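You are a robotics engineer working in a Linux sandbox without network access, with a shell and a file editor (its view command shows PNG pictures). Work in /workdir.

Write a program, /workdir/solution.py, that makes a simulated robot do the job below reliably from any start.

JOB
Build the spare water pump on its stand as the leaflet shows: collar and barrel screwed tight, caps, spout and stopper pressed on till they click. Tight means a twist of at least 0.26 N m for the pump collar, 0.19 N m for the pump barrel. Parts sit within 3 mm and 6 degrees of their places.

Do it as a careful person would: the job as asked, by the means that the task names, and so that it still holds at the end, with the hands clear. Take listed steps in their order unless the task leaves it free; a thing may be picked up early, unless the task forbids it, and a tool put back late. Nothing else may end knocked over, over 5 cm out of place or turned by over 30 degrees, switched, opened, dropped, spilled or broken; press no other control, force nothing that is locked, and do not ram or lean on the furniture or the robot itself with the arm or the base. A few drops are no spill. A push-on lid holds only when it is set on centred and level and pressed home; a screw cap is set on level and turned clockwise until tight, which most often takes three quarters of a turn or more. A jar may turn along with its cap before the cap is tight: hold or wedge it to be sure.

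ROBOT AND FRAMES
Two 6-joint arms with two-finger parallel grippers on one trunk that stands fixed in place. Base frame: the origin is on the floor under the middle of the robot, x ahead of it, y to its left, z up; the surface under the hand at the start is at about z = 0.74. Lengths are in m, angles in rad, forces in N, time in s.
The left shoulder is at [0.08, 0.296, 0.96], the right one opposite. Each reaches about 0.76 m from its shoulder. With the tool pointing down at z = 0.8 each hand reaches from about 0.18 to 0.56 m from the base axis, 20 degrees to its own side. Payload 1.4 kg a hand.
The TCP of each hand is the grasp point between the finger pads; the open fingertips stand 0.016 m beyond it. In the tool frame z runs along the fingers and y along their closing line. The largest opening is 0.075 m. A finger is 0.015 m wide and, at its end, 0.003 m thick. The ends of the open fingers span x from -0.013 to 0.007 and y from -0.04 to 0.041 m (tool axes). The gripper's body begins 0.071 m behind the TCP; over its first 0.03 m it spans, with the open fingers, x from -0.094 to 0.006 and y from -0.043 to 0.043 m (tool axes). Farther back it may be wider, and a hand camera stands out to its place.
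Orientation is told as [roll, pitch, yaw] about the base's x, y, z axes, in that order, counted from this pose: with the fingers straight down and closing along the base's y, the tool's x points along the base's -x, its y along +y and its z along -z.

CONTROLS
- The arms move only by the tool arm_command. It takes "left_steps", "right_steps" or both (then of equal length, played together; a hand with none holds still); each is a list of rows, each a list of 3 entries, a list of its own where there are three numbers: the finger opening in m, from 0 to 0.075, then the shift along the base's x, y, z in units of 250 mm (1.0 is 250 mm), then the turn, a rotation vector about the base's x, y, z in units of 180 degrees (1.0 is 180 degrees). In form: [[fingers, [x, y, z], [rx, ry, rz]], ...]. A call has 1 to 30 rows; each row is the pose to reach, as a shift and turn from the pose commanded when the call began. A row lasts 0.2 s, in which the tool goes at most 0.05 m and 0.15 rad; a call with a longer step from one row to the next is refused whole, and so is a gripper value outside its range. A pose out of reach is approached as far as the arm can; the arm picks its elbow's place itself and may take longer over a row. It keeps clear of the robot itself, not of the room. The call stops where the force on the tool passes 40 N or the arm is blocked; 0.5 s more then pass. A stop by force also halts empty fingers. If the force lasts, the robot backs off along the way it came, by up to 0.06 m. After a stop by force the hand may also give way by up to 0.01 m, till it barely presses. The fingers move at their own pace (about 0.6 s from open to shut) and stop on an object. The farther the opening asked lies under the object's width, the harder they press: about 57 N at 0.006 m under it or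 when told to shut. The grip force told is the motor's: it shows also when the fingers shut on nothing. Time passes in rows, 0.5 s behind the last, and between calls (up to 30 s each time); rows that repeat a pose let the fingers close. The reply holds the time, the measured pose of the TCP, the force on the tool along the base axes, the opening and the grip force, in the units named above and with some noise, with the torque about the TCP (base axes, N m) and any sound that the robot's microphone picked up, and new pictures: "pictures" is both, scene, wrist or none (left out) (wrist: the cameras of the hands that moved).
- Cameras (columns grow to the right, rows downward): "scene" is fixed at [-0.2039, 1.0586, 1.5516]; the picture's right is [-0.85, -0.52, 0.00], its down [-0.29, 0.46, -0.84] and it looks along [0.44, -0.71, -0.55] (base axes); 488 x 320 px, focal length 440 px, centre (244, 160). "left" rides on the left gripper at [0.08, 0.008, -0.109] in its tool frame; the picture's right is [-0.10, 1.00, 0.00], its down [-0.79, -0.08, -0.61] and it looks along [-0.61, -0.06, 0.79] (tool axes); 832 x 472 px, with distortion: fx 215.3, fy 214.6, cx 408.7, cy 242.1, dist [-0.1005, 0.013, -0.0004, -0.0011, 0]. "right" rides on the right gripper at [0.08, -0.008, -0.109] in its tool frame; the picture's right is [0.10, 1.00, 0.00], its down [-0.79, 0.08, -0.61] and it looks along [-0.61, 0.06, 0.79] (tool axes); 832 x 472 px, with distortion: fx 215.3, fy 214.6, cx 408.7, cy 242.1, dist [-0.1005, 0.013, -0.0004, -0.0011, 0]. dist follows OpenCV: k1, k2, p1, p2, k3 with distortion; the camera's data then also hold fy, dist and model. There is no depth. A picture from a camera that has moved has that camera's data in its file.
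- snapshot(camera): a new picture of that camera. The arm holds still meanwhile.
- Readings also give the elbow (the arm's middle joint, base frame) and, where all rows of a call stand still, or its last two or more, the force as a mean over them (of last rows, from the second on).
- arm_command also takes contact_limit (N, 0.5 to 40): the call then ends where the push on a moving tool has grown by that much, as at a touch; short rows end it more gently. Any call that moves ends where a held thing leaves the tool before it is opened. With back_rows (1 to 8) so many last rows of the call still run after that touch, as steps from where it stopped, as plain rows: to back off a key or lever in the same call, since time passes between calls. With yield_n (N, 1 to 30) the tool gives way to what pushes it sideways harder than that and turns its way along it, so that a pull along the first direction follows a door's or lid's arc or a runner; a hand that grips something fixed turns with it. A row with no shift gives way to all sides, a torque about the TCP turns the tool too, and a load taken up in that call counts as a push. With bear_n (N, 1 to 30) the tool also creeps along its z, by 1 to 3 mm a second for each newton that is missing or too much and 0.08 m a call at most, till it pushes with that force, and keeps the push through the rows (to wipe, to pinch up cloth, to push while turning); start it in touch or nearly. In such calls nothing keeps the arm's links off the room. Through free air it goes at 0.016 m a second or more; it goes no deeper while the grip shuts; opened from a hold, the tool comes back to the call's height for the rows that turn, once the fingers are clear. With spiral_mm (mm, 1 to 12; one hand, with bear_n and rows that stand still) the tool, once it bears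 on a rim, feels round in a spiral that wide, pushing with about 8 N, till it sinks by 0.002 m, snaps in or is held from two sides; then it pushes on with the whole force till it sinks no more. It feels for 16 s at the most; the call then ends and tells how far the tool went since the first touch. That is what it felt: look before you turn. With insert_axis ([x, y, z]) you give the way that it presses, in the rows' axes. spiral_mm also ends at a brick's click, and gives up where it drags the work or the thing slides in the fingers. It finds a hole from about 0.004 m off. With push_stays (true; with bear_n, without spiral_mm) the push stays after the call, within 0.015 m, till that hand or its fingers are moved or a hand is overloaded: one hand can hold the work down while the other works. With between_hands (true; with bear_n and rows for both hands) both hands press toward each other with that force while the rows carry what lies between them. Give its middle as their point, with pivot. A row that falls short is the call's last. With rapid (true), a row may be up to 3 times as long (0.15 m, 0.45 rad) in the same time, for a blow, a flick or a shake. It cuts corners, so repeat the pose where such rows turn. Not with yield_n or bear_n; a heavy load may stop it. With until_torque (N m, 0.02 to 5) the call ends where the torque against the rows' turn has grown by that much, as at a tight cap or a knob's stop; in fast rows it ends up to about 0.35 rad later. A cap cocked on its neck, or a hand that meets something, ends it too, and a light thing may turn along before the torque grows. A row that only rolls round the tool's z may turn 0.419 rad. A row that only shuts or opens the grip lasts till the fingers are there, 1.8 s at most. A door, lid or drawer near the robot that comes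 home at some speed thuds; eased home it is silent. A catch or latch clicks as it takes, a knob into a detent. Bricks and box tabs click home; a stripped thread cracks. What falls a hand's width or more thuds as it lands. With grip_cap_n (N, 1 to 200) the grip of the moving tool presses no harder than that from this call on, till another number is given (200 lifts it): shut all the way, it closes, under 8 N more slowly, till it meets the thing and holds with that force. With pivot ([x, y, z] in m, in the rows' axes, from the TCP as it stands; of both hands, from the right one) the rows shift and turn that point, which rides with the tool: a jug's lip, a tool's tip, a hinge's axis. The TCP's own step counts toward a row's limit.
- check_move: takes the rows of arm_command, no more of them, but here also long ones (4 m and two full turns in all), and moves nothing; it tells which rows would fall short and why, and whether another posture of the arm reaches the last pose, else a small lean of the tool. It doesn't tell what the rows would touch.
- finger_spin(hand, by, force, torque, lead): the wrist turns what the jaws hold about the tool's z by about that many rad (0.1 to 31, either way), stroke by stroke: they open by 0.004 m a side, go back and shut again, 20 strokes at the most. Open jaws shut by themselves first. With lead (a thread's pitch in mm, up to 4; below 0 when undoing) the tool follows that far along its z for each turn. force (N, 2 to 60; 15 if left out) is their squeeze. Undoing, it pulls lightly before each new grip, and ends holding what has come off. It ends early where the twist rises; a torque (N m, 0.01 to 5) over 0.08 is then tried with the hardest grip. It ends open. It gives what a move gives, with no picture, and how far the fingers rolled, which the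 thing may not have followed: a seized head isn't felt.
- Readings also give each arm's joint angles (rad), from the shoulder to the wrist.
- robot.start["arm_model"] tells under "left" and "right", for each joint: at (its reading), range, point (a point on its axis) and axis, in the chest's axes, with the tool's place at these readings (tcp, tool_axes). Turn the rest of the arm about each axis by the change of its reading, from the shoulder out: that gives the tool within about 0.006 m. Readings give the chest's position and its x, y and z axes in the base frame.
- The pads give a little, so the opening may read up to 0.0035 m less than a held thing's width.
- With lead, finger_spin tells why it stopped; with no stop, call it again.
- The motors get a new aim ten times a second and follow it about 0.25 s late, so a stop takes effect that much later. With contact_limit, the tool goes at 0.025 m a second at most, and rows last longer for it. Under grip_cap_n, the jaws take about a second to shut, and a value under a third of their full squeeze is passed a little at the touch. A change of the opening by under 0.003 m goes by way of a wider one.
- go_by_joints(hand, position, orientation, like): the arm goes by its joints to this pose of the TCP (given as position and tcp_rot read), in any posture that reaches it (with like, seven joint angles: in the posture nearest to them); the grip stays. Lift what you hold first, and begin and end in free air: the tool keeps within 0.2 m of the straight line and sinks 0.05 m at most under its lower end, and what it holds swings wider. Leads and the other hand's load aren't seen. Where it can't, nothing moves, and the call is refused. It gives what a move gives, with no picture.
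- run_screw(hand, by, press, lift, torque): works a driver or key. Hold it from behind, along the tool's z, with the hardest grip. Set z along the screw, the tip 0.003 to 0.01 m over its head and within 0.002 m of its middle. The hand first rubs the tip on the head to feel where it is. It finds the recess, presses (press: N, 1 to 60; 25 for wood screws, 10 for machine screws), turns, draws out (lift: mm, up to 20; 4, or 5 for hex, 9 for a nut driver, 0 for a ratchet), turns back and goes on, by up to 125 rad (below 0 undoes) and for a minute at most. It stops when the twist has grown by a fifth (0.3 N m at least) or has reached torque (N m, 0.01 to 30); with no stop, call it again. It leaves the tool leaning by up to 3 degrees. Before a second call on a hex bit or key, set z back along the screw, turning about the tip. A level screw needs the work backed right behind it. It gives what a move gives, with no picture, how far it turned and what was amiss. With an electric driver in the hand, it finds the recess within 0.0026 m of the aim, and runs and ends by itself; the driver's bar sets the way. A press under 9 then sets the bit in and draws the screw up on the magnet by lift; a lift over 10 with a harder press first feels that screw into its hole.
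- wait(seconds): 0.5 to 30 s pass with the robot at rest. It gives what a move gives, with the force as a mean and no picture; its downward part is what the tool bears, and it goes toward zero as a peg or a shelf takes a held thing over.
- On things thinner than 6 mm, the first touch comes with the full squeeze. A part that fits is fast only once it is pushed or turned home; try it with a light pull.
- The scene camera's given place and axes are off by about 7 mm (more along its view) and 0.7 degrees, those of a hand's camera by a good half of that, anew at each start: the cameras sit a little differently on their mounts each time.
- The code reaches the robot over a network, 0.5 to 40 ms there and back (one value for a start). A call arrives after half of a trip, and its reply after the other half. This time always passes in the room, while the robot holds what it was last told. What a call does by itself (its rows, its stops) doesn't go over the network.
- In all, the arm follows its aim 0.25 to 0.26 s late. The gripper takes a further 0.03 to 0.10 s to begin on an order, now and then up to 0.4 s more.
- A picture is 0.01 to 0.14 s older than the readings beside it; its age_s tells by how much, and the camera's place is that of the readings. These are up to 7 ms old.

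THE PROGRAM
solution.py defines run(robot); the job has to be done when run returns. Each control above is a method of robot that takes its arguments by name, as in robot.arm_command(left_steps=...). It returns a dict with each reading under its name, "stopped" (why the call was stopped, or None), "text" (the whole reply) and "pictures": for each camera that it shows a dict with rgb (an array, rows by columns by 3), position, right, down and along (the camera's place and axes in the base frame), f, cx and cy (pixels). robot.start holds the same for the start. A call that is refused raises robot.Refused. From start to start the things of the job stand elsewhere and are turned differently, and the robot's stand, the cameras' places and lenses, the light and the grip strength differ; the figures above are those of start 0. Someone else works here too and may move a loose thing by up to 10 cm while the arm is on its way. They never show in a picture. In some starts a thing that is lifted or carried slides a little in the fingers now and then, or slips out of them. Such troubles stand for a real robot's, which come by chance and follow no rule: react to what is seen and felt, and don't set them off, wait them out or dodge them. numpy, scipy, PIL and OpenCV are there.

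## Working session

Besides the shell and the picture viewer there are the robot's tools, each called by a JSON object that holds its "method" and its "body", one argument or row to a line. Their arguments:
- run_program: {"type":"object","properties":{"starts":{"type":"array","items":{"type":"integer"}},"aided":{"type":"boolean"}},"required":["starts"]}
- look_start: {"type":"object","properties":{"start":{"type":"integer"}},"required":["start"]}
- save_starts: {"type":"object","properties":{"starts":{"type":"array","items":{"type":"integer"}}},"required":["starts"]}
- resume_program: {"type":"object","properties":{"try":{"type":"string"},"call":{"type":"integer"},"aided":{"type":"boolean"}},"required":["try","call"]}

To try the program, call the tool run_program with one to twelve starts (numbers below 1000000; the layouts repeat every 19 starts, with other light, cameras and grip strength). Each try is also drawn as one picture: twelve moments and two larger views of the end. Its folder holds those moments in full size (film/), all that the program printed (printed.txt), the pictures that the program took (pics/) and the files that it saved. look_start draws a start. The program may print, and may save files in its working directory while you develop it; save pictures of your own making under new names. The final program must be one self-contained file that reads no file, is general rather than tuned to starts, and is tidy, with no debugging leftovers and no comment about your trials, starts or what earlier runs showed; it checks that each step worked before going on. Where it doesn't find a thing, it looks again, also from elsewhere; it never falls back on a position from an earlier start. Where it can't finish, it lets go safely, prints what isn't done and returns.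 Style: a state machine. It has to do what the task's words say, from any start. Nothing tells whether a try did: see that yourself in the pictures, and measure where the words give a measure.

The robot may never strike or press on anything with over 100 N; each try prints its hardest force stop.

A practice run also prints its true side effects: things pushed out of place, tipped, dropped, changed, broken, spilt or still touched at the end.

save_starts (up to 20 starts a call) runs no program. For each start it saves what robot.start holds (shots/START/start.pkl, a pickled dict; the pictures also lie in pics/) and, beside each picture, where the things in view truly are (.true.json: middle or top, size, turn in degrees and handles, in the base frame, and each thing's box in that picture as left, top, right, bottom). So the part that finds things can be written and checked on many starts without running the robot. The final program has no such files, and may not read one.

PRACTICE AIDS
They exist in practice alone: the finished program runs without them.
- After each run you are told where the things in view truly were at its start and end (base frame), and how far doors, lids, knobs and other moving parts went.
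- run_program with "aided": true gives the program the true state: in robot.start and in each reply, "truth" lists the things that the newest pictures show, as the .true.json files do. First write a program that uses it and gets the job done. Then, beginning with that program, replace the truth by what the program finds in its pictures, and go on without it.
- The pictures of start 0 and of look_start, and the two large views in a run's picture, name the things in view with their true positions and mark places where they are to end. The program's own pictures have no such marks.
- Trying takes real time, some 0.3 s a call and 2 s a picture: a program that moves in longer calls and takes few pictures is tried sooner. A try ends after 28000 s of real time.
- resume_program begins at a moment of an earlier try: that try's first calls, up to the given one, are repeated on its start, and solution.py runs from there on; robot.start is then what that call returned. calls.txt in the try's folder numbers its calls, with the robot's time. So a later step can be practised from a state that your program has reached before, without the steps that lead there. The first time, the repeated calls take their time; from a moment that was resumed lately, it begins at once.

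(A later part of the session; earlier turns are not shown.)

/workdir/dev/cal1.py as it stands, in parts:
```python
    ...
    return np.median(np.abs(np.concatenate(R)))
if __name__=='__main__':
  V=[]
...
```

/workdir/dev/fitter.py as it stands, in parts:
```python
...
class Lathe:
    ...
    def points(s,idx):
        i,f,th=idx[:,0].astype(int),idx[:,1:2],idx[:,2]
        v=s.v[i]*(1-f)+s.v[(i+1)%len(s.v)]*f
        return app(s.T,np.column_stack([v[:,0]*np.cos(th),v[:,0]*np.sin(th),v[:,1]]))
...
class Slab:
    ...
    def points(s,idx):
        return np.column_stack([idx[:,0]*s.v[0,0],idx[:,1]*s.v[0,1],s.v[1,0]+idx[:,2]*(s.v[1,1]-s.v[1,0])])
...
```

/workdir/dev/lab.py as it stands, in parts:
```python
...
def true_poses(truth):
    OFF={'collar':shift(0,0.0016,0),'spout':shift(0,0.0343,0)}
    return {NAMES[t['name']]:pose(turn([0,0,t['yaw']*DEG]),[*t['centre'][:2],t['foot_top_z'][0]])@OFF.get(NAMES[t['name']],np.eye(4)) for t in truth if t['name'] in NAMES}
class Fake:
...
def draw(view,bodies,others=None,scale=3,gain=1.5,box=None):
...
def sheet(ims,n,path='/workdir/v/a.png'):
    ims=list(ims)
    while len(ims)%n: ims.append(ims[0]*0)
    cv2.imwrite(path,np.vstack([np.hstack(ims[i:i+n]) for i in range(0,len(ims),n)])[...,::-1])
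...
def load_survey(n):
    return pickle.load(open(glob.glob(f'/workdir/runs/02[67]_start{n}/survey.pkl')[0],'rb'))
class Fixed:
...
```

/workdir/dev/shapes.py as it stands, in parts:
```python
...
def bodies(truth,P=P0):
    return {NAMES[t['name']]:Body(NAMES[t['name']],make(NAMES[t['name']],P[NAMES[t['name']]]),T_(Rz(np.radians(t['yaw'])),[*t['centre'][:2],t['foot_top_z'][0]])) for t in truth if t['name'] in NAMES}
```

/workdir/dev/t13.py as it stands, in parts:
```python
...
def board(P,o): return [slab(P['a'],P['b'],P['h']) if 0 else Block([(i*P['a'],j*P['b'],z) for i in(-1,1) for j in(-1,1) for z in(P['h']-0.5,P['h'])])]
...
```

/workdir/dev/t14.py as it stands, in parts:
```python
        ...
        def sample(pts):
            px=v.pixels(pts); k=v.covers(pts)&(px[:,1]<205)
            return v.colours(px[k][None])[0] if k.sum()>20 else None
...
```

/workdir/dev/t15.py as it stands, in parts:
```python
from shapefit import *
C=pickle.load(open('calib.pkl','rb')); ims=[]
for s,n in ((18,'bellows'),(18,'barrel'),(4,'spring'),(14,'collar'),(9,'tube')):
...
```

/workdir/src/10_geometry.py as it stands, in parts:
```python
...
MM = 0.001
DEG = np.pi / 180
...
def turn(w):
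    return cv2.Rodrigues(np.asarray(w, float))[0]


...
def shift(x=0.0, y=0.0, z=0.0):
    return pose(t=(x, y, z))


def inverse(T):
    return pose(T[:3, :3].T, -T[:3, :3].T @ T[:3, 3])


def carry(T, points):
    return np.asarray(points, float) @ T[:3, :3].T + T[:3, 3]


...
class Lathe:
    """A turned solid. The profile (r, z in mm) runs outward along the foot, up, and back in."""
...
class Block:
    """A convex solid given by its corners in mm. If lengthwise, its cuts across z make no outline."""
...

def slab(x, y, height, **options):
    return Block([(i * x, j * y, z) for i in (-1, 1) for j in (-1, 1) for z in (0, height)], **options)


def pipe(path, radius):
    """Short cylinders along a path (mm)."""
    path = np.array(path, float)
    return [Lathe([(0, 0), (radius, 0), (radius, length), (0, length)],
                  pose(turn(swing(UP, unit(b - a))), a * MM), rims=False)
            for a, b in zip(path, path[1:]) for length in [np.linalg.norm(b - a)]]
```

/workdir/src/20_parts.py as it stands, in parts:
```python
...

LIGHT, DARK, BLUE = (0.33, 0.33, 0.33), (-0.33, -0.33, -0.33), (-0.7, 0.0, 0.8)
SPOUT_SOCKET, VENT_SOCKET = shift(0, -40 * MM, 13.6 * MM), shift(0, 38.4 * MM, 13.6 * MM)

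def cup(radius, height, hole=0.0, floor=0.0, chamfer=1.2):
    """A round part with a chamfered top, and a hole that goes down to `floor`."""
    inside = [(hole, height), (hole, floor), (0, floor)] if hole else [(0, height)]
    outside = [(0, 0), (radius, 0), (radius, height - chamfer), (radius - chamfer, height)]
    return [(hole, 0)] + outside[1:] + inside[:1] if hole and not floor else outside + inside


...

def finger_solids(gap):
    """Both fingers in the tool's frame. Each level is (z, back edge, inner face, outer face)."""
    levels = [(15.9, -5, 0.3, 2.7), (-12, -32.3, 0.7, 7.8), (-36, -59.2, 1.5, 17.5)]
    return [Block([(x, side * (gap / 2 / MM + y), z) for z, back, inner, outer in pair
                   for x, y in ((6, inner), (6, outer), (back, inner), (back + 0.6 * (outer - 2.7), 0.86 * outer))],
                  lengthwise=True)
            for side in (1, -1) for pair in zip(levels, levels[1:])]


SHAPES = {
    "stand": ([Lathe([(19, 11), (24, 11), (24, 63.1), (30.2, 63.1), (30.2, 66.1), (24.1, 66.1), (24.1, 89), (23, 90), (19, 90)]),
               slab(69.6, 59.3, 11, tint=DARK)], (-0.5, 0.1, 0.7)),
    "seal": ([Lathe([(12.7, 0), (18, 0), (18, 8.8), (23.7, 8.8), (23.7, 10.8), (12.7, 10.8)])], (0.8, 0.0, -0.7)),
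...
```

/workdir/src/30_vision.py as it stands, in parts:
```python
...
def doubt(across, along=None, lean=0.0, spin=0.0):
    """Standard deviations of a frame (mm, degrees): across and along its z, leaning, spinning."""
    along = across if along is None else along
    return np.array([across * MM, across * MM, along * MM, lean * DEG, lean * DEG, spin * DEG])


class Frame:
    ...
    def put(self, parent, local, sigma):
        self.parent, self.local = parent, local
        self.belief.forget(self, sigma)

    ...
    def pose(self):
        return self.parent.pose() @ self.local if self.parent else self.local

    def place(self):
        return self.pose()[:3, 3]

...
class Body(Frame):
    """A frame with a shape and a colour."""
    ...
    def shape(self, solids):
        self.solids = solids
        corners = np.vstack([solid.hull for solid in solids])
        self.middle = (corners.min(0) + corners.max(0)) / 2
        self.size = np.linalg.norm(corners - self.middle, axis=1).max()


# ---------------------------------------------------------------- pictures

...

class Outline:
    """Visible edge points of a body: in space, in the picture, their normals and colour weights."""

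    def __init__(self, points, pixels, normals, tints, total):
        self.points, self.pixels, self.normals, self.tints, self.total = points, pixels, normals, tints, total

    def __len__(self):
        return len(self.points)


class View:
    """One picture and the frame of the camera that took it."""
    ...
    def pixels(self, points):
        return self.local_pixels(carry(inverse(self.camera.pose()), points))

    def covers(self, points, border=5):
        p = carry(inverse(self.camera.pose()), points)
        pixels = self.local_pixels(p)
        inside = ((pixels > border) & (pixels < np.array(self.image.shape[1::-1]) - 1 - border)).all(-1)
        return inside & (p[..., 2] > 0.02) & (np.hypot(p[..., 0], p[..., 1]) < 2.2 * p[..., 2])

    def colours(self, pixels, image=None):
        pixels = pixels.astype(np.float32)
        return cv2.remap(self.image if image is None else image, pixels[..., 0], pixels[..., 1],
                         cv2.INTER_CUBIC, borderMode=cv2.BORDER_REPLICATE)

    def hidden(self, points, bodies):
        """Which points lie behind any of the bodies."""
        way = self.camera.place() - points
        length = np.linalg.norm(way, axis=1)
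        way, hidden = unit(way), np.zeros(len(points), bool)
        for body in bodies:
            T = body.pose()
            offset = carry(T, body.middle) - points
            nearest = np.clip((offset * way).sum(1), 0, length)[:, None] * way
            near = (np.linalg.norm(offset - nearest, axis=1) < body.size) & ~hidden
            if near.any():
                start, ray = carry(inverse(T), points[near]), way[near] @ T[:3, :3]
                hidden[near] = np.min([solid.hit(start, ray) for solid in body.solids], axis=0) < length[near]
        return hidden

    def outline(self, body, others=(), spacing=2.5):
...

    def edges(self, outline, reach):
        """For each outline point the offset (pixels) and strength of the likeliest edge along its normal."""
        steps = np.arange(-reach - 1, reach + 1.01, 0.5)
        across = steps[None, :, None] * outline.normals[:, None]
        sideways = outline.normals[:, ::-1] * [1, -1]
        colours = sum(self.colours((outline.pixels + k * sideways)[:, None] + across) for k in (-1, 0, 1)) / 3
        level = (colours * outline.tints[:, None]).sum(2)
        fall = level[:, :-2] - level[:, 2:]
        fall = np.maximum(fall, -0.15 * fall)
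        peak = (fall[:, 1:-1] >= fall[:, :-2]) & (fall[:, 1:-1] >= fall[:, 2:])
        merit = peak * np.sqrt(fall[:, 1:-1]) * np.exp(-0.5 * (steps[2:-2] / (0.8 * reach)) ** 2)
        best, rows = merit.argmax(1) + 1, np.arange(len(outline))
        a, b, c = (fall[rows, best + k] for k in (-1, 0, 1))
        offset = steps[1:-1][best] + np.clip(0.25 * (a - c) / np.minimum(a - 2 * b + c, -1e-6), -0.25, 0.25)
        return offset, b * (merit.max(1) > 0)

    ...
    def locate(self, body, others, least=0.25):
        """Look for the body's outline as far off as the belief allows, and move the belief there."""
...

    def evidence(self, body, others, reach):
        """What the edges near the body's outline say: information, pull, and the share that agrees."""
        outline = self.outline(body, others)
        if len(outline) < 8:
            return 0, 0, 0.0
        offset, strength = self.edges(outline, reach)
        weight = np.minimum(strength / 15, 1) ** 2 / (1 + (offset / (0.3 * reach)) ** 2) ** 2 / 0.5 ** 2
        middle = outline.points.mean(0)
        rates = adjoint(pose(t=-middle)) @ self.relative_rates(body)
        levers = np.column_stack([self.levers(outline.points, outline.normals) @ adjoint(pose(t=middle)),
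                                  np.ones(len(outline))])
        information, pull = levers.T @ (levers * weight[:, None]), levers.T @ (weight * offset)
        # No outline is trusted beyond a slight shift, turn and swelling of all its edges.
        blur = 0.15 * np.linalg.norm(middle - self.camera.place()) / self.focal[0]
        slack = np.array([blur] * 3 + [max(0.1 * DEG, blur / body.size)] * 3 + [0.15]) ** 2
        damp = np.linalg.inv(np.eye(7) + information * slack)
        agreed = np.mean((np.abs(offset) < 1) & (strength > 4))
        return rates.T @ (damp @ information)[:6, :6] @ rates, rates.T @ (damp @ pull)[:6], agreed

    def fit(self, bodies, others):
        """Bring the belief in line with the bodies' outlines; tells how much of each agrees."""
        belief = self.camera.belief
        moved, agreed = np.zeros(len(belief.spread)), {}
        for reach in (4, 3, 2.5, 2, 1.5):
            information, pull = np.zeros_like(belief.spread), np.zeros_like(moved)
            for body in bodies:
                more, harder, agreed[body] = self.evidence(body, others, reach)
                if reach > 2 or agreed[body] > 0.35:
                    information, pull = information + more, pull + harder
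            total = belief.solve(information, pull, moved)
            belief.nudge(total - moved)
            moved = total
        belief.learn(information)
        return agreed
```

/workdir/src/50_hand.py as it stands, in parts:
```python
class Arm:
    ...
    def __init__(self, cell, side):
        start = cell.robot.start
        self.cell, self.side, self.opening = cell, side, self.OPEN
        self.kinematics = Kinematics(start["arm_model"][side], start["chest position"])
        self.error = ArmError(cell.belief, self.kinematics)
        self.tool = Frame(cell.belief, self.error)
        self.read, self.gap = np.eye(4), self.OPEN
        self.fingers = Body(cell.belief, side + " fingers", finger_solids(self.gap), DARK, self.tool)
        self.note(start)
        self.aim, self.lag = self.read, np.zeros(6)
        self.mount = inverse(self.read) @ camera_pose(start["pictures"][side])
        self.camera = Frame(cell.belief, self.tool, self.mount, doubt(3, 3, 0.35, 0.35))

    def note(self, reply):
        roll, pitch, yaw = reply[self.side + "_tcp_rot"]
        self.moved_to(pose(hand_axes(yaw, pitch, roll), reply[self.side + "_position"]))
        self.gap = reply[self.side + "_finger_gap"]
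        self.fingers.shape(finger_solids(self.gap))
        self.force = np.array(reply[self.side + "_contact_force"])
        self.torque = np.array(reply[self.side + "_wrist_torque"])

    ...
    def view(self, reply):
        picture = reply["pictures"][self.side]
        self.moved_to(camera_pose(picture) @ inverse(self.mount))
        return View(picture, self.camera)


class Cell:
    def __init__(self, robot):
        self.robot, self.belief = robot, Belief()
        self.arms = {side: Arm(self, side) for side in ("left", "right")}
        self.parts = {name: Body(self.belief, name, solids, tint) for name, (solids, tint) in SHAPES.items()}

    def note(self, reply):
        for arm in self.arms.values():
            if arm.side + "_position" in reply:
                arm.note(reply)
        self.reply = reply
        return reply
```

View /workdir/v/a.png

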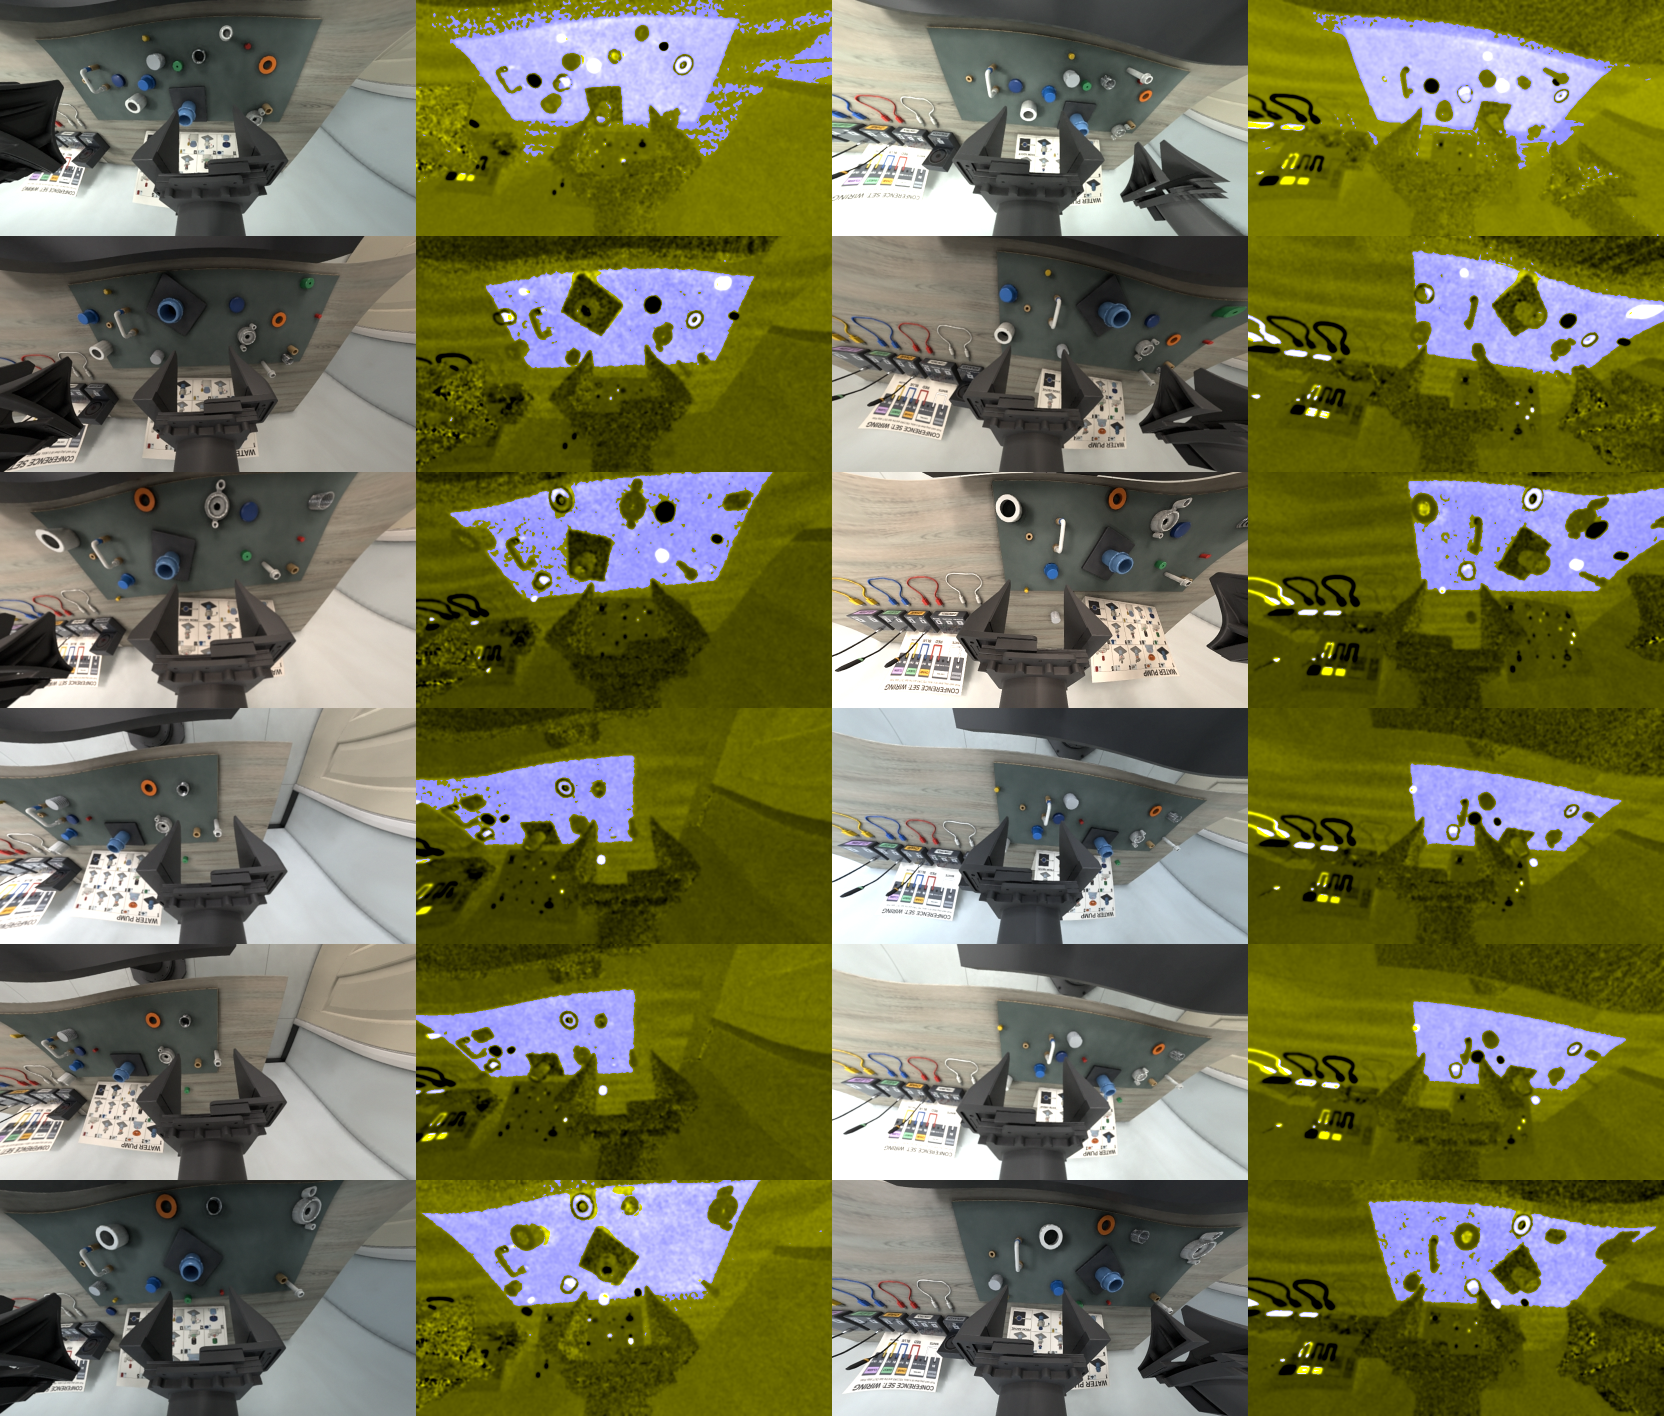

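```bash
cd /workdir; python - <<'E'
p='src/20_parts.py'; s=open(p).read()
a=s.index('def finger_solids'); b=s.index('SHAPES = {')
s=s[:a]+'''def box(x, y, z, **options):
    return Block([(i, j, k) for i in x for j in y for k in z], **options)


def finger_solids(gap, levels=FINGER[:3]):
    """Both fingers in the tool's frame."""
    return [Block([(x, side * (gap / 2 / MM + y), z) for z, back, inner, outer in pair
                   for x, y in ((6, inner), (6, outer), (back, inner), (back + 0.6 * (outer - 2.7), 0.86 * outer))],
                  lengthwise=True)
            for side in (1, -1) for pair in zip(levels, levels[1:])]


def hand_solids(gap):
    """What lies behind the fingers: their roots, the rack, the gripper's body, the wrist and the camera."""
    width = max(46, gap / 2 / MM + 26)
    return finger_solids(gap, FINGER[2:]) + [
        box((-84, 6), (-width, width), (-72, -50)), box((-94, 6), (-43, 43), (-102, -71)),
        box((-76, -12), (-32, 32), (-190, -102)), box((60, 110), (-30, 30), (-145, -97)),
        box((-12, 60), (-20, 20), (-150, -120))]


BOARD_SIZE = np.array([409.5, 159.0]) * MM
BOARD = [box((-409.5, 409.5), (-159, 159), (-0.4, 0), spacing=2)]
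HOLDERS = [Lathe(cup(radius, height), shift(x * MM, y * MM))
           for x, y, radius, height in ((-330.5, 90.1, 13, 30), (320.6, -29.3, 9, 11.5),
                                        (240.3, 0.2, 10.6, 16.4), (240.3, -70, 8, 30))]
LEAFLET = [Block([(x, y + back, z) for x in (-210.5, 210.5) for y, z in ((-96.3, 4), (54.8, 265.4))
                  for back in (0, 0.5)], spacing=2)]

'''+s[b:]
s=s.replace('''

def cup(''','''
FINGER = [(15.9, -5, 0.3, 2.7), (-12, -32.3, 0.7, 7.8), (-36, -59.2, 1.5, 17.5), (-50, -78, 1.5, 24)]  # z, back, in, out


def cup(''',1)
s=s.replace("slab(69.6, 59.3, 11, tint=DARK)","box((-69.6, 69.6), (-59.3, 59.3), (0, 11), tint=DARK)")
s=s.replace('''LIGHT, DARK''','''TABLE, BOARD_TOP = 0.740, 0.749
LIGHT, DARK''',1)
open(p,'w').write(s)
p='src/10_geometry.py'; s=open(p).read()
a=s.index('def slab('); b=s.index('def pipe(')
s=s[:a]+s[b:]
open(p,'w').write(s)
p='src/30_vision.py'; s=open(p).read()
s=s.replace('''    def fit(self, bodies, others):''','''    def fit(self, bodies, others, coarse=()):''').replace("for reach in (4, 3, 2.5, 2, 1.5):","for reach in (*coarse, 4, 3, 2.5, 2, 1.5):")
open(p,'w').write(s)
p='src/50_hand.py'; s=open(p).read()
s=s.replace('''        self.note(start)
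''','''        self.hand = Body(cell.belief, side + " hand", hand_solids(self.gap), DARK, self.tool)
        self.note(start)
''').replace('''        self.fingers.shape(finger_solids(self.gap))
''','''        self.fingers.shape(finger_solids(self.gap))
        self.hand.shape(hand_solids(self.gap))
''')
s=s.replace('''        self.parts = {name''','''        self.board = Body(self.belief, "board", BOARD, DARK)
        self.holders = Body(self.belief, "holders", HOLDERS, LIGHT, self.board)
        self.leaflet = Body(self.belief, "leaflet", LEAFLET, LIGHT, self.board)
        self.parts = {name''')
open(p,'w').write(s)
E
cat > dev/t18.py <<'E'
from lab import *
def ground(view,points,image,blockers):
    flat=points.reshape(-1,3)
    seen=view.covers(flat)
    seen[seen]=~view.hidden(flat[seen],blockers)
    return view.colours(view.pixels(points),image),seen.reshape(points.shape[:-1])
def find_board(cell,views,blockers):
    step=0.01
    grid=np.dstack([*np.mgrid[0.1:0.8:step,-0.7:0.9:step],np.full((70,160),BOARD_TOP)][:3]) if 0 else np.stack(np.meshgrid(np.arange(0.1,0.8,step),np.arange(-0.7,0.9,step),[BOARD_TOP],indexing='ij'),-1)[:,:,0]
    votes=0
    for v in views:
        l=np.log(cv2.GaussianBlur(v.image,(0,0),2)+4)
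        green,seen=ground(v,grid,l[...,1]-(l[...,0]+l[...,2])/2,blockers)
        lo,hi=np.percentile(green[seen],[40,90])
        votes=votes+seen*np.clip((green-lo)/(hi-lo)*2-1,-1,1)
    best=None
    for yaw in np.arange(-120,-59,3)*DEG:
        k=np.stack(np.meshgrid(*[np.arange(-45,46)*step]*2,indexing='ij'),-1)@turn([0,0,yaw])[:2,:2]
        sc=cv2.filter2D(np.float32(votes),-1,np.float32((abs(k)<BOARD_SIZE).all(-1)),borderType=cv2.BORDER_CONSTANT)
        i=np.unravel_index(sc.argmax(),sc.shape)
        if best is None or sc[i]>best[0]: best=(sc[i],pose(turn([0,0,yaw]),grid[i]))
    cell.board.put(None,best[1],doubt(40,1,0.05,5)); cell.board.known=True
def survey(n,show=False):
    start,log,truth=load_survey(n)
    cell=Cell(Fake(start)); arms=list(cell.arms.values())
    blockers=[b for A in arms for b in(A.fingers,A.hand)]
    views=[View(start['pictures'][A.side],A.camera) for A in arms]
    find_board(cell,views,blockers); first=cell.board.local.copy()
    ims=[]; line=''; cams=[]
    for k in range(8):
        if k<2: v=views[k]; A=arms[k]
        else:
            side,rd,pic=log[k-2]; cell.note(rd); A=cell.arms[side]; v=A.view({'pictures':{side:pic}})
        if v.locate(A.fingers,blockers): v.fit([A.fingers],blockers)
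        ag=v.fit([cell.board],blockers,(30,24,18,12,8,6) if k<2 else (12,8,6))
        line+=' %.2f'%ag[cell.board]
        cams.append(inverse(cell.board.pose())@A.camera.pose())
        if show: ims.append(draw(v,[cell.board,A.hand,A.fingers],blockers,scale=1))
    T=true_poses(truth); tb=T['board'].copy(); tb[2,3]=BOARD_TOP
    cal=pickle.load(open('calib.pkl','rb'))[n][0]
    err=[]
    for c,(side,pic,C,_) in zip(cams,cal):
        p=np.array([T[k][:3,3] for k in T if k!='board']); v=View(pic,Fixed(C)); ok=v.covers(p)&(np.linalg.norm(p-C[:3,3],axis=1)<0.5)
        v2=View(pic,Fixed(tb@c)); err.append(np.linalg.norm(v.pixels(p[ok])-v2.pixels(p[ok]),axis=1).max() if ok.any() else 0)
    print(n,line,'first',np.round((first-tb)[:2,3]*1000),'last',np.round((cell.board.local-tb)[:3,3]*1000),'px',np.round(err,1))
    if show: sheet(ims,2)
if __name__=='__main__':
    t=time.time()
    if len(sys.argv)>1: survey(int(sys.argv[1]),True)
    else:
        for n in range(19): survey(n)
    print(time.time()-t)
E
cd dev; python t18.py
```

```text
Traceback (most recent call last):
  File "/workdir/dev/t18.py", line 51, in <module>
    for n in range(19): survey(n)
                        ~~~~~~^^^
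  File "/workdir/dev/t18.py", line 28, in survey
    find_board(cell,views,blockers); first=cell.board.local.copy()
    ~~~~~~~~~~^^^^^^^^^^^^^^^^^^^^^
  File "/workdir/dev/t18.py", line 14, in find_board
    lo,hi=np.percentile(green[seen],[40,90])
          ~~~~~~~~~~~~~^^^^^^^^^^^^^^^^^^^^^
IndexError: index -1 is out of bounds for axis 0 with size 0
```

```bash
cd /workdir; python - <<'E'
p='src/30_vision.py'; s=open(p).read()
s=s.replace('''        """Which points lie behind any of the bodies."""
        way = self.camera.place() - points
        length = np.linalg.norm(way, axis=1)
''','''        """Which points lie behind any of the bodies; the camera's own housing hides nothing."""
        way = self.camera.place() - points
        length = np.linalg.norm(way, axis=1) - 0.045
''')
open(p,'w').write(s)
E
cd dev; python t18.py 2>&1 | tail -22
```

```text
0  0.85 0.91 0.73 0.55 0.60 0.68 0.80 0.69 first [-22.  21.] last [ 7. -4.  0.] px [0.8 0.7 0.8 1.3 0.9 3.7 3.3 1.6]
1  0.49 0.42 0.05 0.67 0.08 0.43 0.08 0.35 first [22. 12.] last [-7. 35. -0.] px [23.4 29.2 30.8 38.1 38.9 24.1 22.8 35.2]
2  0.65 0.28 0.16 0.33 0.59 0.62 0.45 0.47 first [-10.   6.] last [-7.  2.  0.] px [ 1.9 11.4 18.6 21.1  5.   2.9  2.3  5.6]
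3  0.81 0.84 0.88 0.71 0.79 0.63 0.75 0.83 first [2. 0.] last [-0.  2. -0.] px [2.7 0.5 0.6 0.6 0.8 3.7 2.8 1.1]
4  0.60 0.75 0.76 0.51 0.55 0.53 0.68 0.78 first [2. 0.] last [-8.  3. -0.] px [ 8.5  0.3  0.4  1.6  6.8 10.   8.3  1.3]
5  0.93 0.48 0.05 0.08 0.34 0.82 0.94 0.07 first [ 4. 19.] last [-8. 30.  0.] px [ 1.7 20.8 51.  69.7 23.5  3.1  3.8 53.5]
6  0.51 0.09 0.09 0.05 0.03 0.04 0.35 0.05 first [-28. -10.] last [-83. -20.  -0.] px [ 27.3  51.6  70.4 251.6 402.5  66.2  32.8 440.1]
7  0.82 0.81 0.80 0.76 0.51 0.64 0.75 0.77 first [15. 19.] last [-3.  1.  0.] px [ 2.7  1.8  2.1  2.6 15.7  5.5  2.4  2.9]
8  0.88 0.14 0.82 0.55 0.78 0.78 0.82 0.66 first [ -8. -50.] last [-12.   3.   0.] px [ 0.4 15.5  9.6 10.5  0.3  1.1  0.7 22.1]
9  0.81 0.14 0.16 0.19 0.91 0.76 0.84 0.13 first [-8. 30.] last [-4. -3.  0.] px [ 1.2  6.7 13.4 23.1  0.7  2.6  1.6 19.7]
10  0.40 0.05 0.02 0.61 0.10 0.04 0.02 0.08 first [-18.  30.] last [  8. -24.   0.] px [ 9.  38.3 36.4 35.4 12.2 19.8 32.8 45.4]
11  0.89 0.55 0.24 0.09 0.62 0.65 0.78 0.52 first [-18.   0.] last [ 9. 25.  0.] px [ 0.6 19.5 37.9 48.7  1.   2.9  1.5 28.7]
12  0.47 0.15 0.40 0.75 0.78 0.67 0.74 0.07 first [ 2. 10.] last [-4.  6.  0.] px [ 3.8  8.   3.3  1.4  6.3  5.4  3.9 12.1]
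13  0.76 0.73 0.68 0.57 0.63 0.35 0.50 0.69 first [2. 0.] last [-1. -9. -0.] px [ 1.8  0.6  0.5  0.9  3.6 10.8 10.8  1.1]
14  0.28 0.52 0.47 0.71 0.12 0.59 0.61 0.59 first [-13.  12.] last [-30.  28.   0.] px [  6.8  25.   29.   58.6 130.8  20.8  19.3 108.3]
15  0.70 0.57 0.52 0.11 0.10 0.72 0.74 0.21 first [-8. 30.] last [-38.  -0.  -0.] px [ 12.9  20.3  23.6 115.1  38.6  12.6  11.7  55.9]
16  0.92 0.69 0.68 0.47 0.52 0.88 0.96 0.14 first [-15.  11.] last [13. 15.  0.] px [ 3.1 13.8 15.3 24.2 19.2  4.7  4.  44.6]
17  0.58 0.64 0.46 0.20 0.49 0.03 0.49 0.37 first [-18. -20.] last [-11.  12.   0.] px [23.  34.1 40.2 38.1  8.6 32.7 27.1 41.8]
18  0.77 0.48 0.42 0.38 0.56 0.63 0.67 0.49 first [-11.   2.] last [4. 5. 0.] px [ 0.2  9.3 10.8 13.9  3.1  7.1  3.9 13.9]
14.770699501037598
```

```bash
cd /workdir; python - <<'E'
p='src/30_vision.py'; s=open(p).read()
s=s.replace('''    def fit(self, bodies, others, coarse=()):
        """Bring the belief in line with the bodies' outlines; tells how much of each agrees."""
''','''    def fit(self, bodies, others, coarse=()):
        """Bring the belief in line with the bodies' outlines; tells how much of each agrees.

        The first rounds go by the pairs of an image and a reach in `coarse`."""
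''').replace("for reach in (*coarse, 4, 3, 2.5, 2, 1.5):","for image, reach in [*coarse] + [(self.image, reach) for reach in (4, 3, 2.5, 2, 1.5)]:")
s=s.replace("self.evidence(body, others, reach)","self.evidence(body, others, image, reach)").replace("def evidence(self, body, others, reach)","def evidence(self, body, others, image, reach)").replace("self.edges(outline, reach)","self.edges(outline, image, reach)").replace("def edges(self, outline, reach)","def edges(self, outline, image, reach)").replace("[:, None] + across) for k","[:, None] + across, image) for k")
s=s.replace('''    def colours(self, pixels, image=None):
        pixels = pixels.astype(np.float32)
        return cv2.remap(self.image if image is None else image, pixels[..., 0], pixels[..., 1],
                         cv2.INTER_CUBIC, borderMode=cv2.BORDER_REPLICATE)

''','').replace("self.colours((outline.pixels + k * sideways)[:, None] + across, image)","sample(image, (outline.pixels + k * sideways)[:, None] + across)")
s=s.replace('''class Outline:''','''def sample(image, pixels):
    pixels = pixels.astype(np.float32)
    return cv2.remap(image, pixels[..., 0], pixels[..., 1], cv2.INTER_CUBIC, borderMode=cv2.BORDER_REPLICATE)


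class Outline:''')
open(p,'w').write(s)
p='dev/t18.py'; s=open(p).read()
s=s.replace("view.colours(view.pixels(points),image)","sample(image,view.pixels(points))")
s=s.replace('''def survey(''','''def sketch(cell,v,blockers):
    l=np.log(cv2.GaussianBlur(v.image,(0,0),1.5)+4)
    f=np.dstack([l[...,1]-(l[...,0]+l[...,2])/2,l.mean(2)])
    pts=carry(cell.board.pose(),np.stack(np.meshgrid(np.linspace(-.35,.35,36),np.linspace(-.12,.12,13),[0]),-1)[:,:,0])
    c,seen=ground(v,pts,f,blockers)
    ref=np.median(c[seen],0)
    m=np.uint8((f[...,0]>ref[0]-0.035)&(f[...,1]<ref[1]+0.4))
    m=cv2.morphologyEx(m,cv2.MORPH_OPEN,np.ones((5,5)))
    m=cv2.morphologyEx(m,cv2.MORPH_CLOSE,np.ones((15,15)))
    c=max(cv2.findContours(m,cv2.RETR_EXTERNAL,cv2.CHAIN_APPROX_NONE)[0],key=cv2.contourArea)
    return cv2.GaussianBlur(cv2.fillPoly(np.full_like(v.image,100),[c],(0,0,0)),(0,0),1)
def survey(''')
s=s.replace("ag=v.fit([cell.board],blockers,(30,24,18,12,8,6) if k<2 else (12,8,6))","sk=sketch(cell,v,blockers); ag=v.fit([cell.board],blockers,[(sk,r) for r in (60,45,30,20,12,8)])")
s=s.replace("if show: ims.append(","if show: v.image=v.image*0.8+sk*0.3; ims.append(")
open(p,'w').write(s)
E
cd dev; python t18.py 2>&1 | tail -22
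```

```text
0  0.15 0.37 0.38 0.15 0.40 0.58 0.17 0.47 first [-22.  21.] last [30.  2.  1.] px [28.4 18.2 47.1 90.6 46.4 40.9 54.9 14.2]
1  0.60 0.49 0.55 0.05 0.10 0.04 0.53 0.06 first [22. 12.] last [-23.  -0.   0.] px [ 4.2  7.3  8.6 12.  30.9 32.7  2.2 19.8]
2  0.65 0.31 0.44 0.20 0.23 0.00 0.48 0.05 first [-10.   6.] last [-5.  0.  0.] px [ 1.8 11.2  8.8 13.7  4.3 13.5  3.2 18.7]
3  0.13 0.81 0.88 0.07 0.39 0.16 0.15 0.21 first [2. 0.] last [10.  2.  0.] px [ 5.4  2.1  0.9  3.  62.3 15.1 13.9 10.8]
4  0.27 0.21 0.41 0.21 0.17 0.11 0.56 0.34 first [2. 0.] last [-18.  18.   0.] px [ 6.2  6.6 33.1 33.4 28.6 28.6 24.4 18. ]
5  0.92 0.95 0.90 0.50 0.44 0.20 0.77 0.83 first [ 4. 19.] last [-0. -8. -0.] px [ 2.1  1.4  1.5  1.1 12.2 18.9  5.1  1.5]
6  0.08 0.27 0.62 0.31 0.40 0.22 0.17 0.31 first [-28. -10.] last [10.  4.  0.] px [31.5  9.2 31.3 49.1 20.8 25.2 26.  31. ]
7  0.70 0.60 0.53 0.28 0.61 0.15 0.50 0.10 first [15. 19.] last [-14.  -9.   0.] px [ 6.8 10.4 10.5 24.2 27.4 12.9  7.3 37.8]
8  0.88 0.86 0.86 0.80 0.78 0.41 0.68 0.83 first [ -8. -50.] last [-12.   6.   0.] px [0.4 0.3 0.4 0.7 0.3 8.7 2.5 0.2]
9  0.68 0.33 0.57 0.49 0.51 0.36 0.63 0.44 first [-8. 30.] last [-14.   6.   0.] px [ 5.3 10.4  5.8 13.5  7.4 17.   7.8 25.6]
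10  0.57 0.50 0.47 0.22 0.26 0.13 0.09 0.41 first [-18.  30.] last [  2. -36.   0.] px [34.1  5.8  7.6 11.6 33.7 57.  51.1  8.4]
11  0.16 0.62 0.56 0.24 0.60 0.21 0.27 0.12 first [-18.   0.] last [28.  7.  0.] px [10.8  8.7 17.4 10.1 64.  37.8 46.  10.4]
12  0.47 0.76 0.85 0.16 0.52 0.16 0.70 0.47 first [ 2. 10.] last [-4.  2.  0.] px [ 3.9  0.6  0.6  5.1 27.6  6.9  7.3  1.6]
13  0.16 0.41 0.01 0.03 0.41 0.25 0.14 0.13 first [2. 0.] last [ 7. 22.  0.] px [11.5  8.4 19.4 26.7 28.1 38.2 23.7 18.8]
14  0.39 0.89 0.86 0.85 0.51 0.29 0.50 0.86 first [-13.  12.] last [-8. 11.  0.] px [15.6  0.9  1.1  1.5 50.2 24.5 16.8  2. ]
15  0.63 0.86 0.91 0.85 0.89 0.81 0.86 0.93 first [-8. 30.] last [-8. -1.  0.] px [3.4 0.7 0.3 1.6 0.3 3.9 1.7 0.5]
16  0.65 0.93 0.90 0.50 0.53 0.21 0.60 0.93 first [-15.  11.] last [ 11. -10.   0.] px [17.9  0.8  0.7  6.7 34.4 29.5 20.6  1.8]
17  0.58 0.83 0.85 0.43 0.08 0.11 0.59 0.77 first [-18. -20.] last [8. 6. 0.] px [ 3.9  2.9  2.1  5.4 32.   7.   4.5  1.5]
18  0.44 0.39 0.42 0.44 0.12 0.62 0.20 0.42 first [-11.   2.] last [ 7. 20. -0.] px [12.9 12.9 16.7 21.6 10.  25.7 26.4 30.7]
17.774961471557617
```

```bash
cd /workdir/dev; python t18.py 0 2>&1 | tail -22; python -c "
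import cv2; i=cv2.imread('../v/a.png'); cv2.imwrite('../v/a.png',cv2.resize(i,None,fx=.75,fy=.75,interpolation=cv2.INTER_AREA))"
```

```text
0  0.15 0.37 0.38 0.15 0.40 0.58 0.17 0.47 first [-22.  21.] last [30.  2.  1.] px [28.4 18.2 47.1 90.6 46.4 40.9 54.9 14.2]
1.1637229919433594
```

View /workdir/v/a.png

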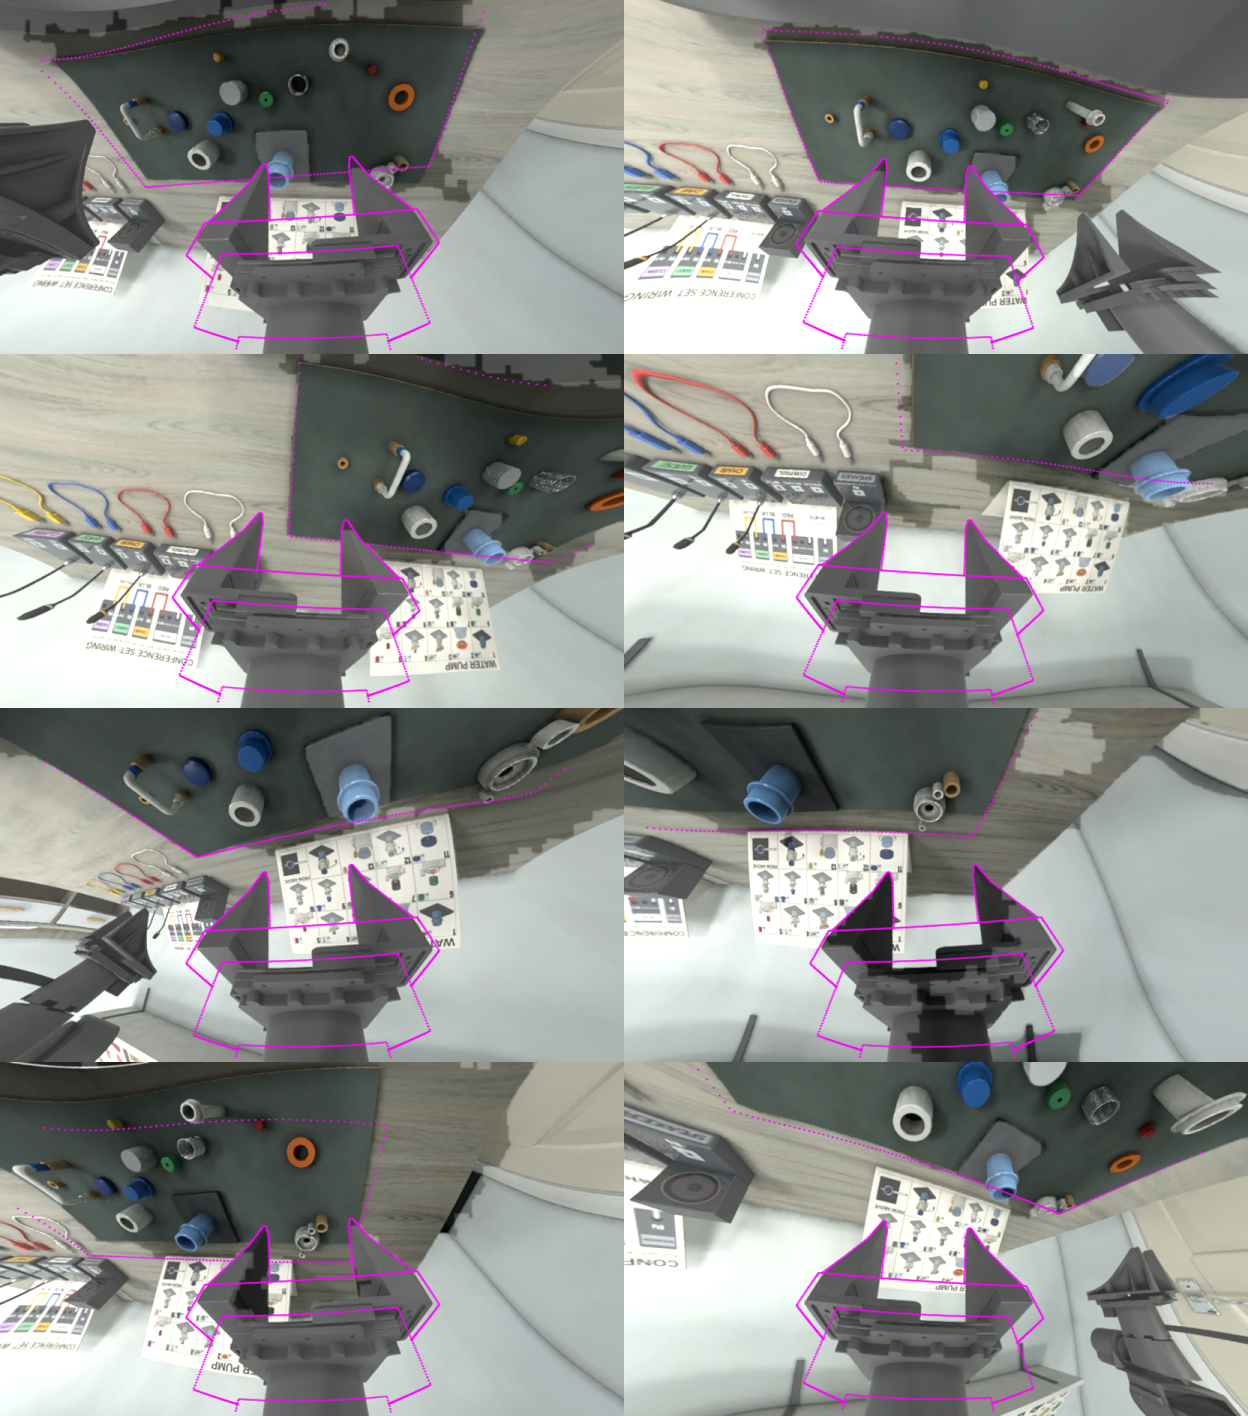

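```bash
cd /workdir/dev; sed -i 's/l\[...,1\]-(l\[...,0\]+l\[...,2\])\/2/l[...,1]-l[...,0]/g; s/ref\[0\]-0.035/ref[0]-0.05/' t18.py; python t18.py 2>&1 | tail -22
```

```text
0  0.86 0.91 0.73 0.55 0.60 0.50 0.72 0.68 first [-12. -29.] last [ 9. -5.  0.] px [0.7 0.7 0.8 0.8 0.7 0.6 0.4 1.6]
1  0.73 0.72 0.77 0.67 0.38 0.58 0.60 0.74 first [ 22. -28.] last [-15.  -6.   0.] px [0.9 1.2 1.  0.7 3.9 1.3 1.4 0.3]
2  0.66 0.71 0.72 0.66 0.62 0.44 0.45 0.75 first [-10.  -4.] last [-9.  3.  0.] px [1.9 0.9 1.2 1.5 5.  2.4 2.2 1.4]
3  0.66 0.84 0.88 0.71 0.78 0.53 0.66 0.83 first [2. 0.] last [ 3. -0. -0.] px [1.2 0.5 0.6 0.6 0.6 1.8 2.  1.1]
4  0.53 0.76 0.77 0.58 0.46 0.08 0.13 0.76 first [  2. -10.] last [-50.  -4.  -0.] px [22.6  0.4  0.5  1.  52.1 44.6 35.1  1.4]
5  0.93 0.95 0.90 0.83 0.79 0.68 0.79 0.84 first [4. 9.] last [-7. -3.  0.] px [1.7 1.4 1.5 2.9 3.2 2.3 2.3 2. ]
6  0.56 0.82 0.80 0.57 0.63 0.55 0.57 0.73 first [-18. -10.] last [ 3. -1. -0.] px [2.8 0.3 0.5 1.  3.9 2.2 3.2 0.2]
7  0.76 0.80 0.82 0.76 0.65 0.58 0.70 0.75 first [15.  9.] last [-8. -2.  0.] px [1.6 1.8 2.2 2.8 3.  2.6 1.8 2.9]
8  0.88 0.87 0.86 0.80 0.78 0.78 0.82 0.83 first [  2. -60.] last [-13.   2.   0.] px [0.4 0.3 0.4 0.8 0.3 1.1 0.8 0.3]
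9  0.82 0.69 0.81 0.84 0.91 0.75 0.85 0.85 first [ 2. 10.] last [ 3.  3. -0.] px [1.2 0.8 1.  2.5 0.6 2.1 1.4 0.9]
10  0.81 0.86 0.81 0.78 0.54 0.81 0.73 0.78 first [-8. 30.] last [-1. -0.  0.] px [1.3 0.6 0.8 0.6 0.5 1.5 1.2 0.7]
11  0.89 0.89 0.87 0.71 0.62 0.51 0.77 0.84 first [-18. -10.] last [-0.  0.  0.] px [0.6 0.5 0.4 0.8 0.5 1.6 0.7 0.6]
12  0.62 0.75 0.83 0.75 0.84 0.56 0.57 0.85 first [ 2. 10.] last [-4. -5.  0.] px [2.3 0.5 0.5 0.6 0.9 5.3 3.  0.6]
13  0.76 0.73 0.68 0.55 0.57 0.41 0.56 0.69 first [  2. -10.] last [-7. -5.  0.] px [1.7 0.6 0.5 0.8 3.5 1.8 1.5 1.1]
14  0.60 0.86 0.85 0.84 0.83 0.65 0.65 0.86 first [-3.  2.] last [-3. -5. -0.] px [1.1 1.3 1.3 1.7 1.8 6.7 3.6 2.1]
15  0.79 0.85 0.90 0.84 0.90 0.77 0.82 0.93 first [ 2. 20.] last [-5. -1.  0.] px [1.5 0.7 0.3 1.2 0.8 0.8 0.6 0.5]
16  0.82 0.93 0.91 0.89 0.94 0.72 0.81 0.93 first [-15.   1.] last [ 9. -4. -0.] px [0.9 0.8 0.7 0.7 1.9 1.4 0.8 2. ]
17  0.58 0.87 0.81 0.63 0.70 0.43 0.56 0.77 first [-18. -40.] last [7. 6. 0.] px [2.1 1.4 1.5 1.4 1.9 3.6 3.  1.1]
18  0.77 0.52 0.48 0.40 0.16 0.51 0.61 0.15 first [-11.   2.] last [ 2. -5.  0.] px [0.2 1.7 1.7 2.7 7.1 0.8 0.7 4. ]
20.028136491775513
```

```bash
cd /workdir/dev; cat > half.py <<'E'
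import cv2,sys; i=cv2.imread('/workdir/v/a.png'); f=float(sys.argv[1]); cv2.imwrite('/workdir/v/a.png',cv2.resize(i,None,fx=f,fy=f,interpolation=cv2.INTER_AREA))
E
sed -i 's/blockers,scale=1))/blockers,scale=1)[:300])/' t18.py; python t18.py 4; cp ../v/a.png ../v/b.png; python t18.py 18; python -c "
import cv2,numpy as np; a=cv2.imread('../v/a.png'); b=cv2.imread('../v/b.png'); cv2.imwrite('../v/a.png',np.vstack([b[:,:832],]).repeat(1,0) if 0 else np.hstack([b[:,:832],a[:,832:]]))"
```

```text
4  0.53 0.76 0.77 0.58 0.46 0.08 0.13 0.76 first [  2. -10.] last [-50.  -4.  -0.] px [22.6  0.4  0.5  1.  52.1 44.6 35.1  1.4]
1.2808401584625244
18  0.77 0.52 0.48 0.40 0.16 0.51 0.61 0.15 first [-11.   2.] last [ 2. -5.  0.] px [0.2 1.7 1.7 2.7 7.1 0.8 0.7 4. ]
1.4533779621124268
```

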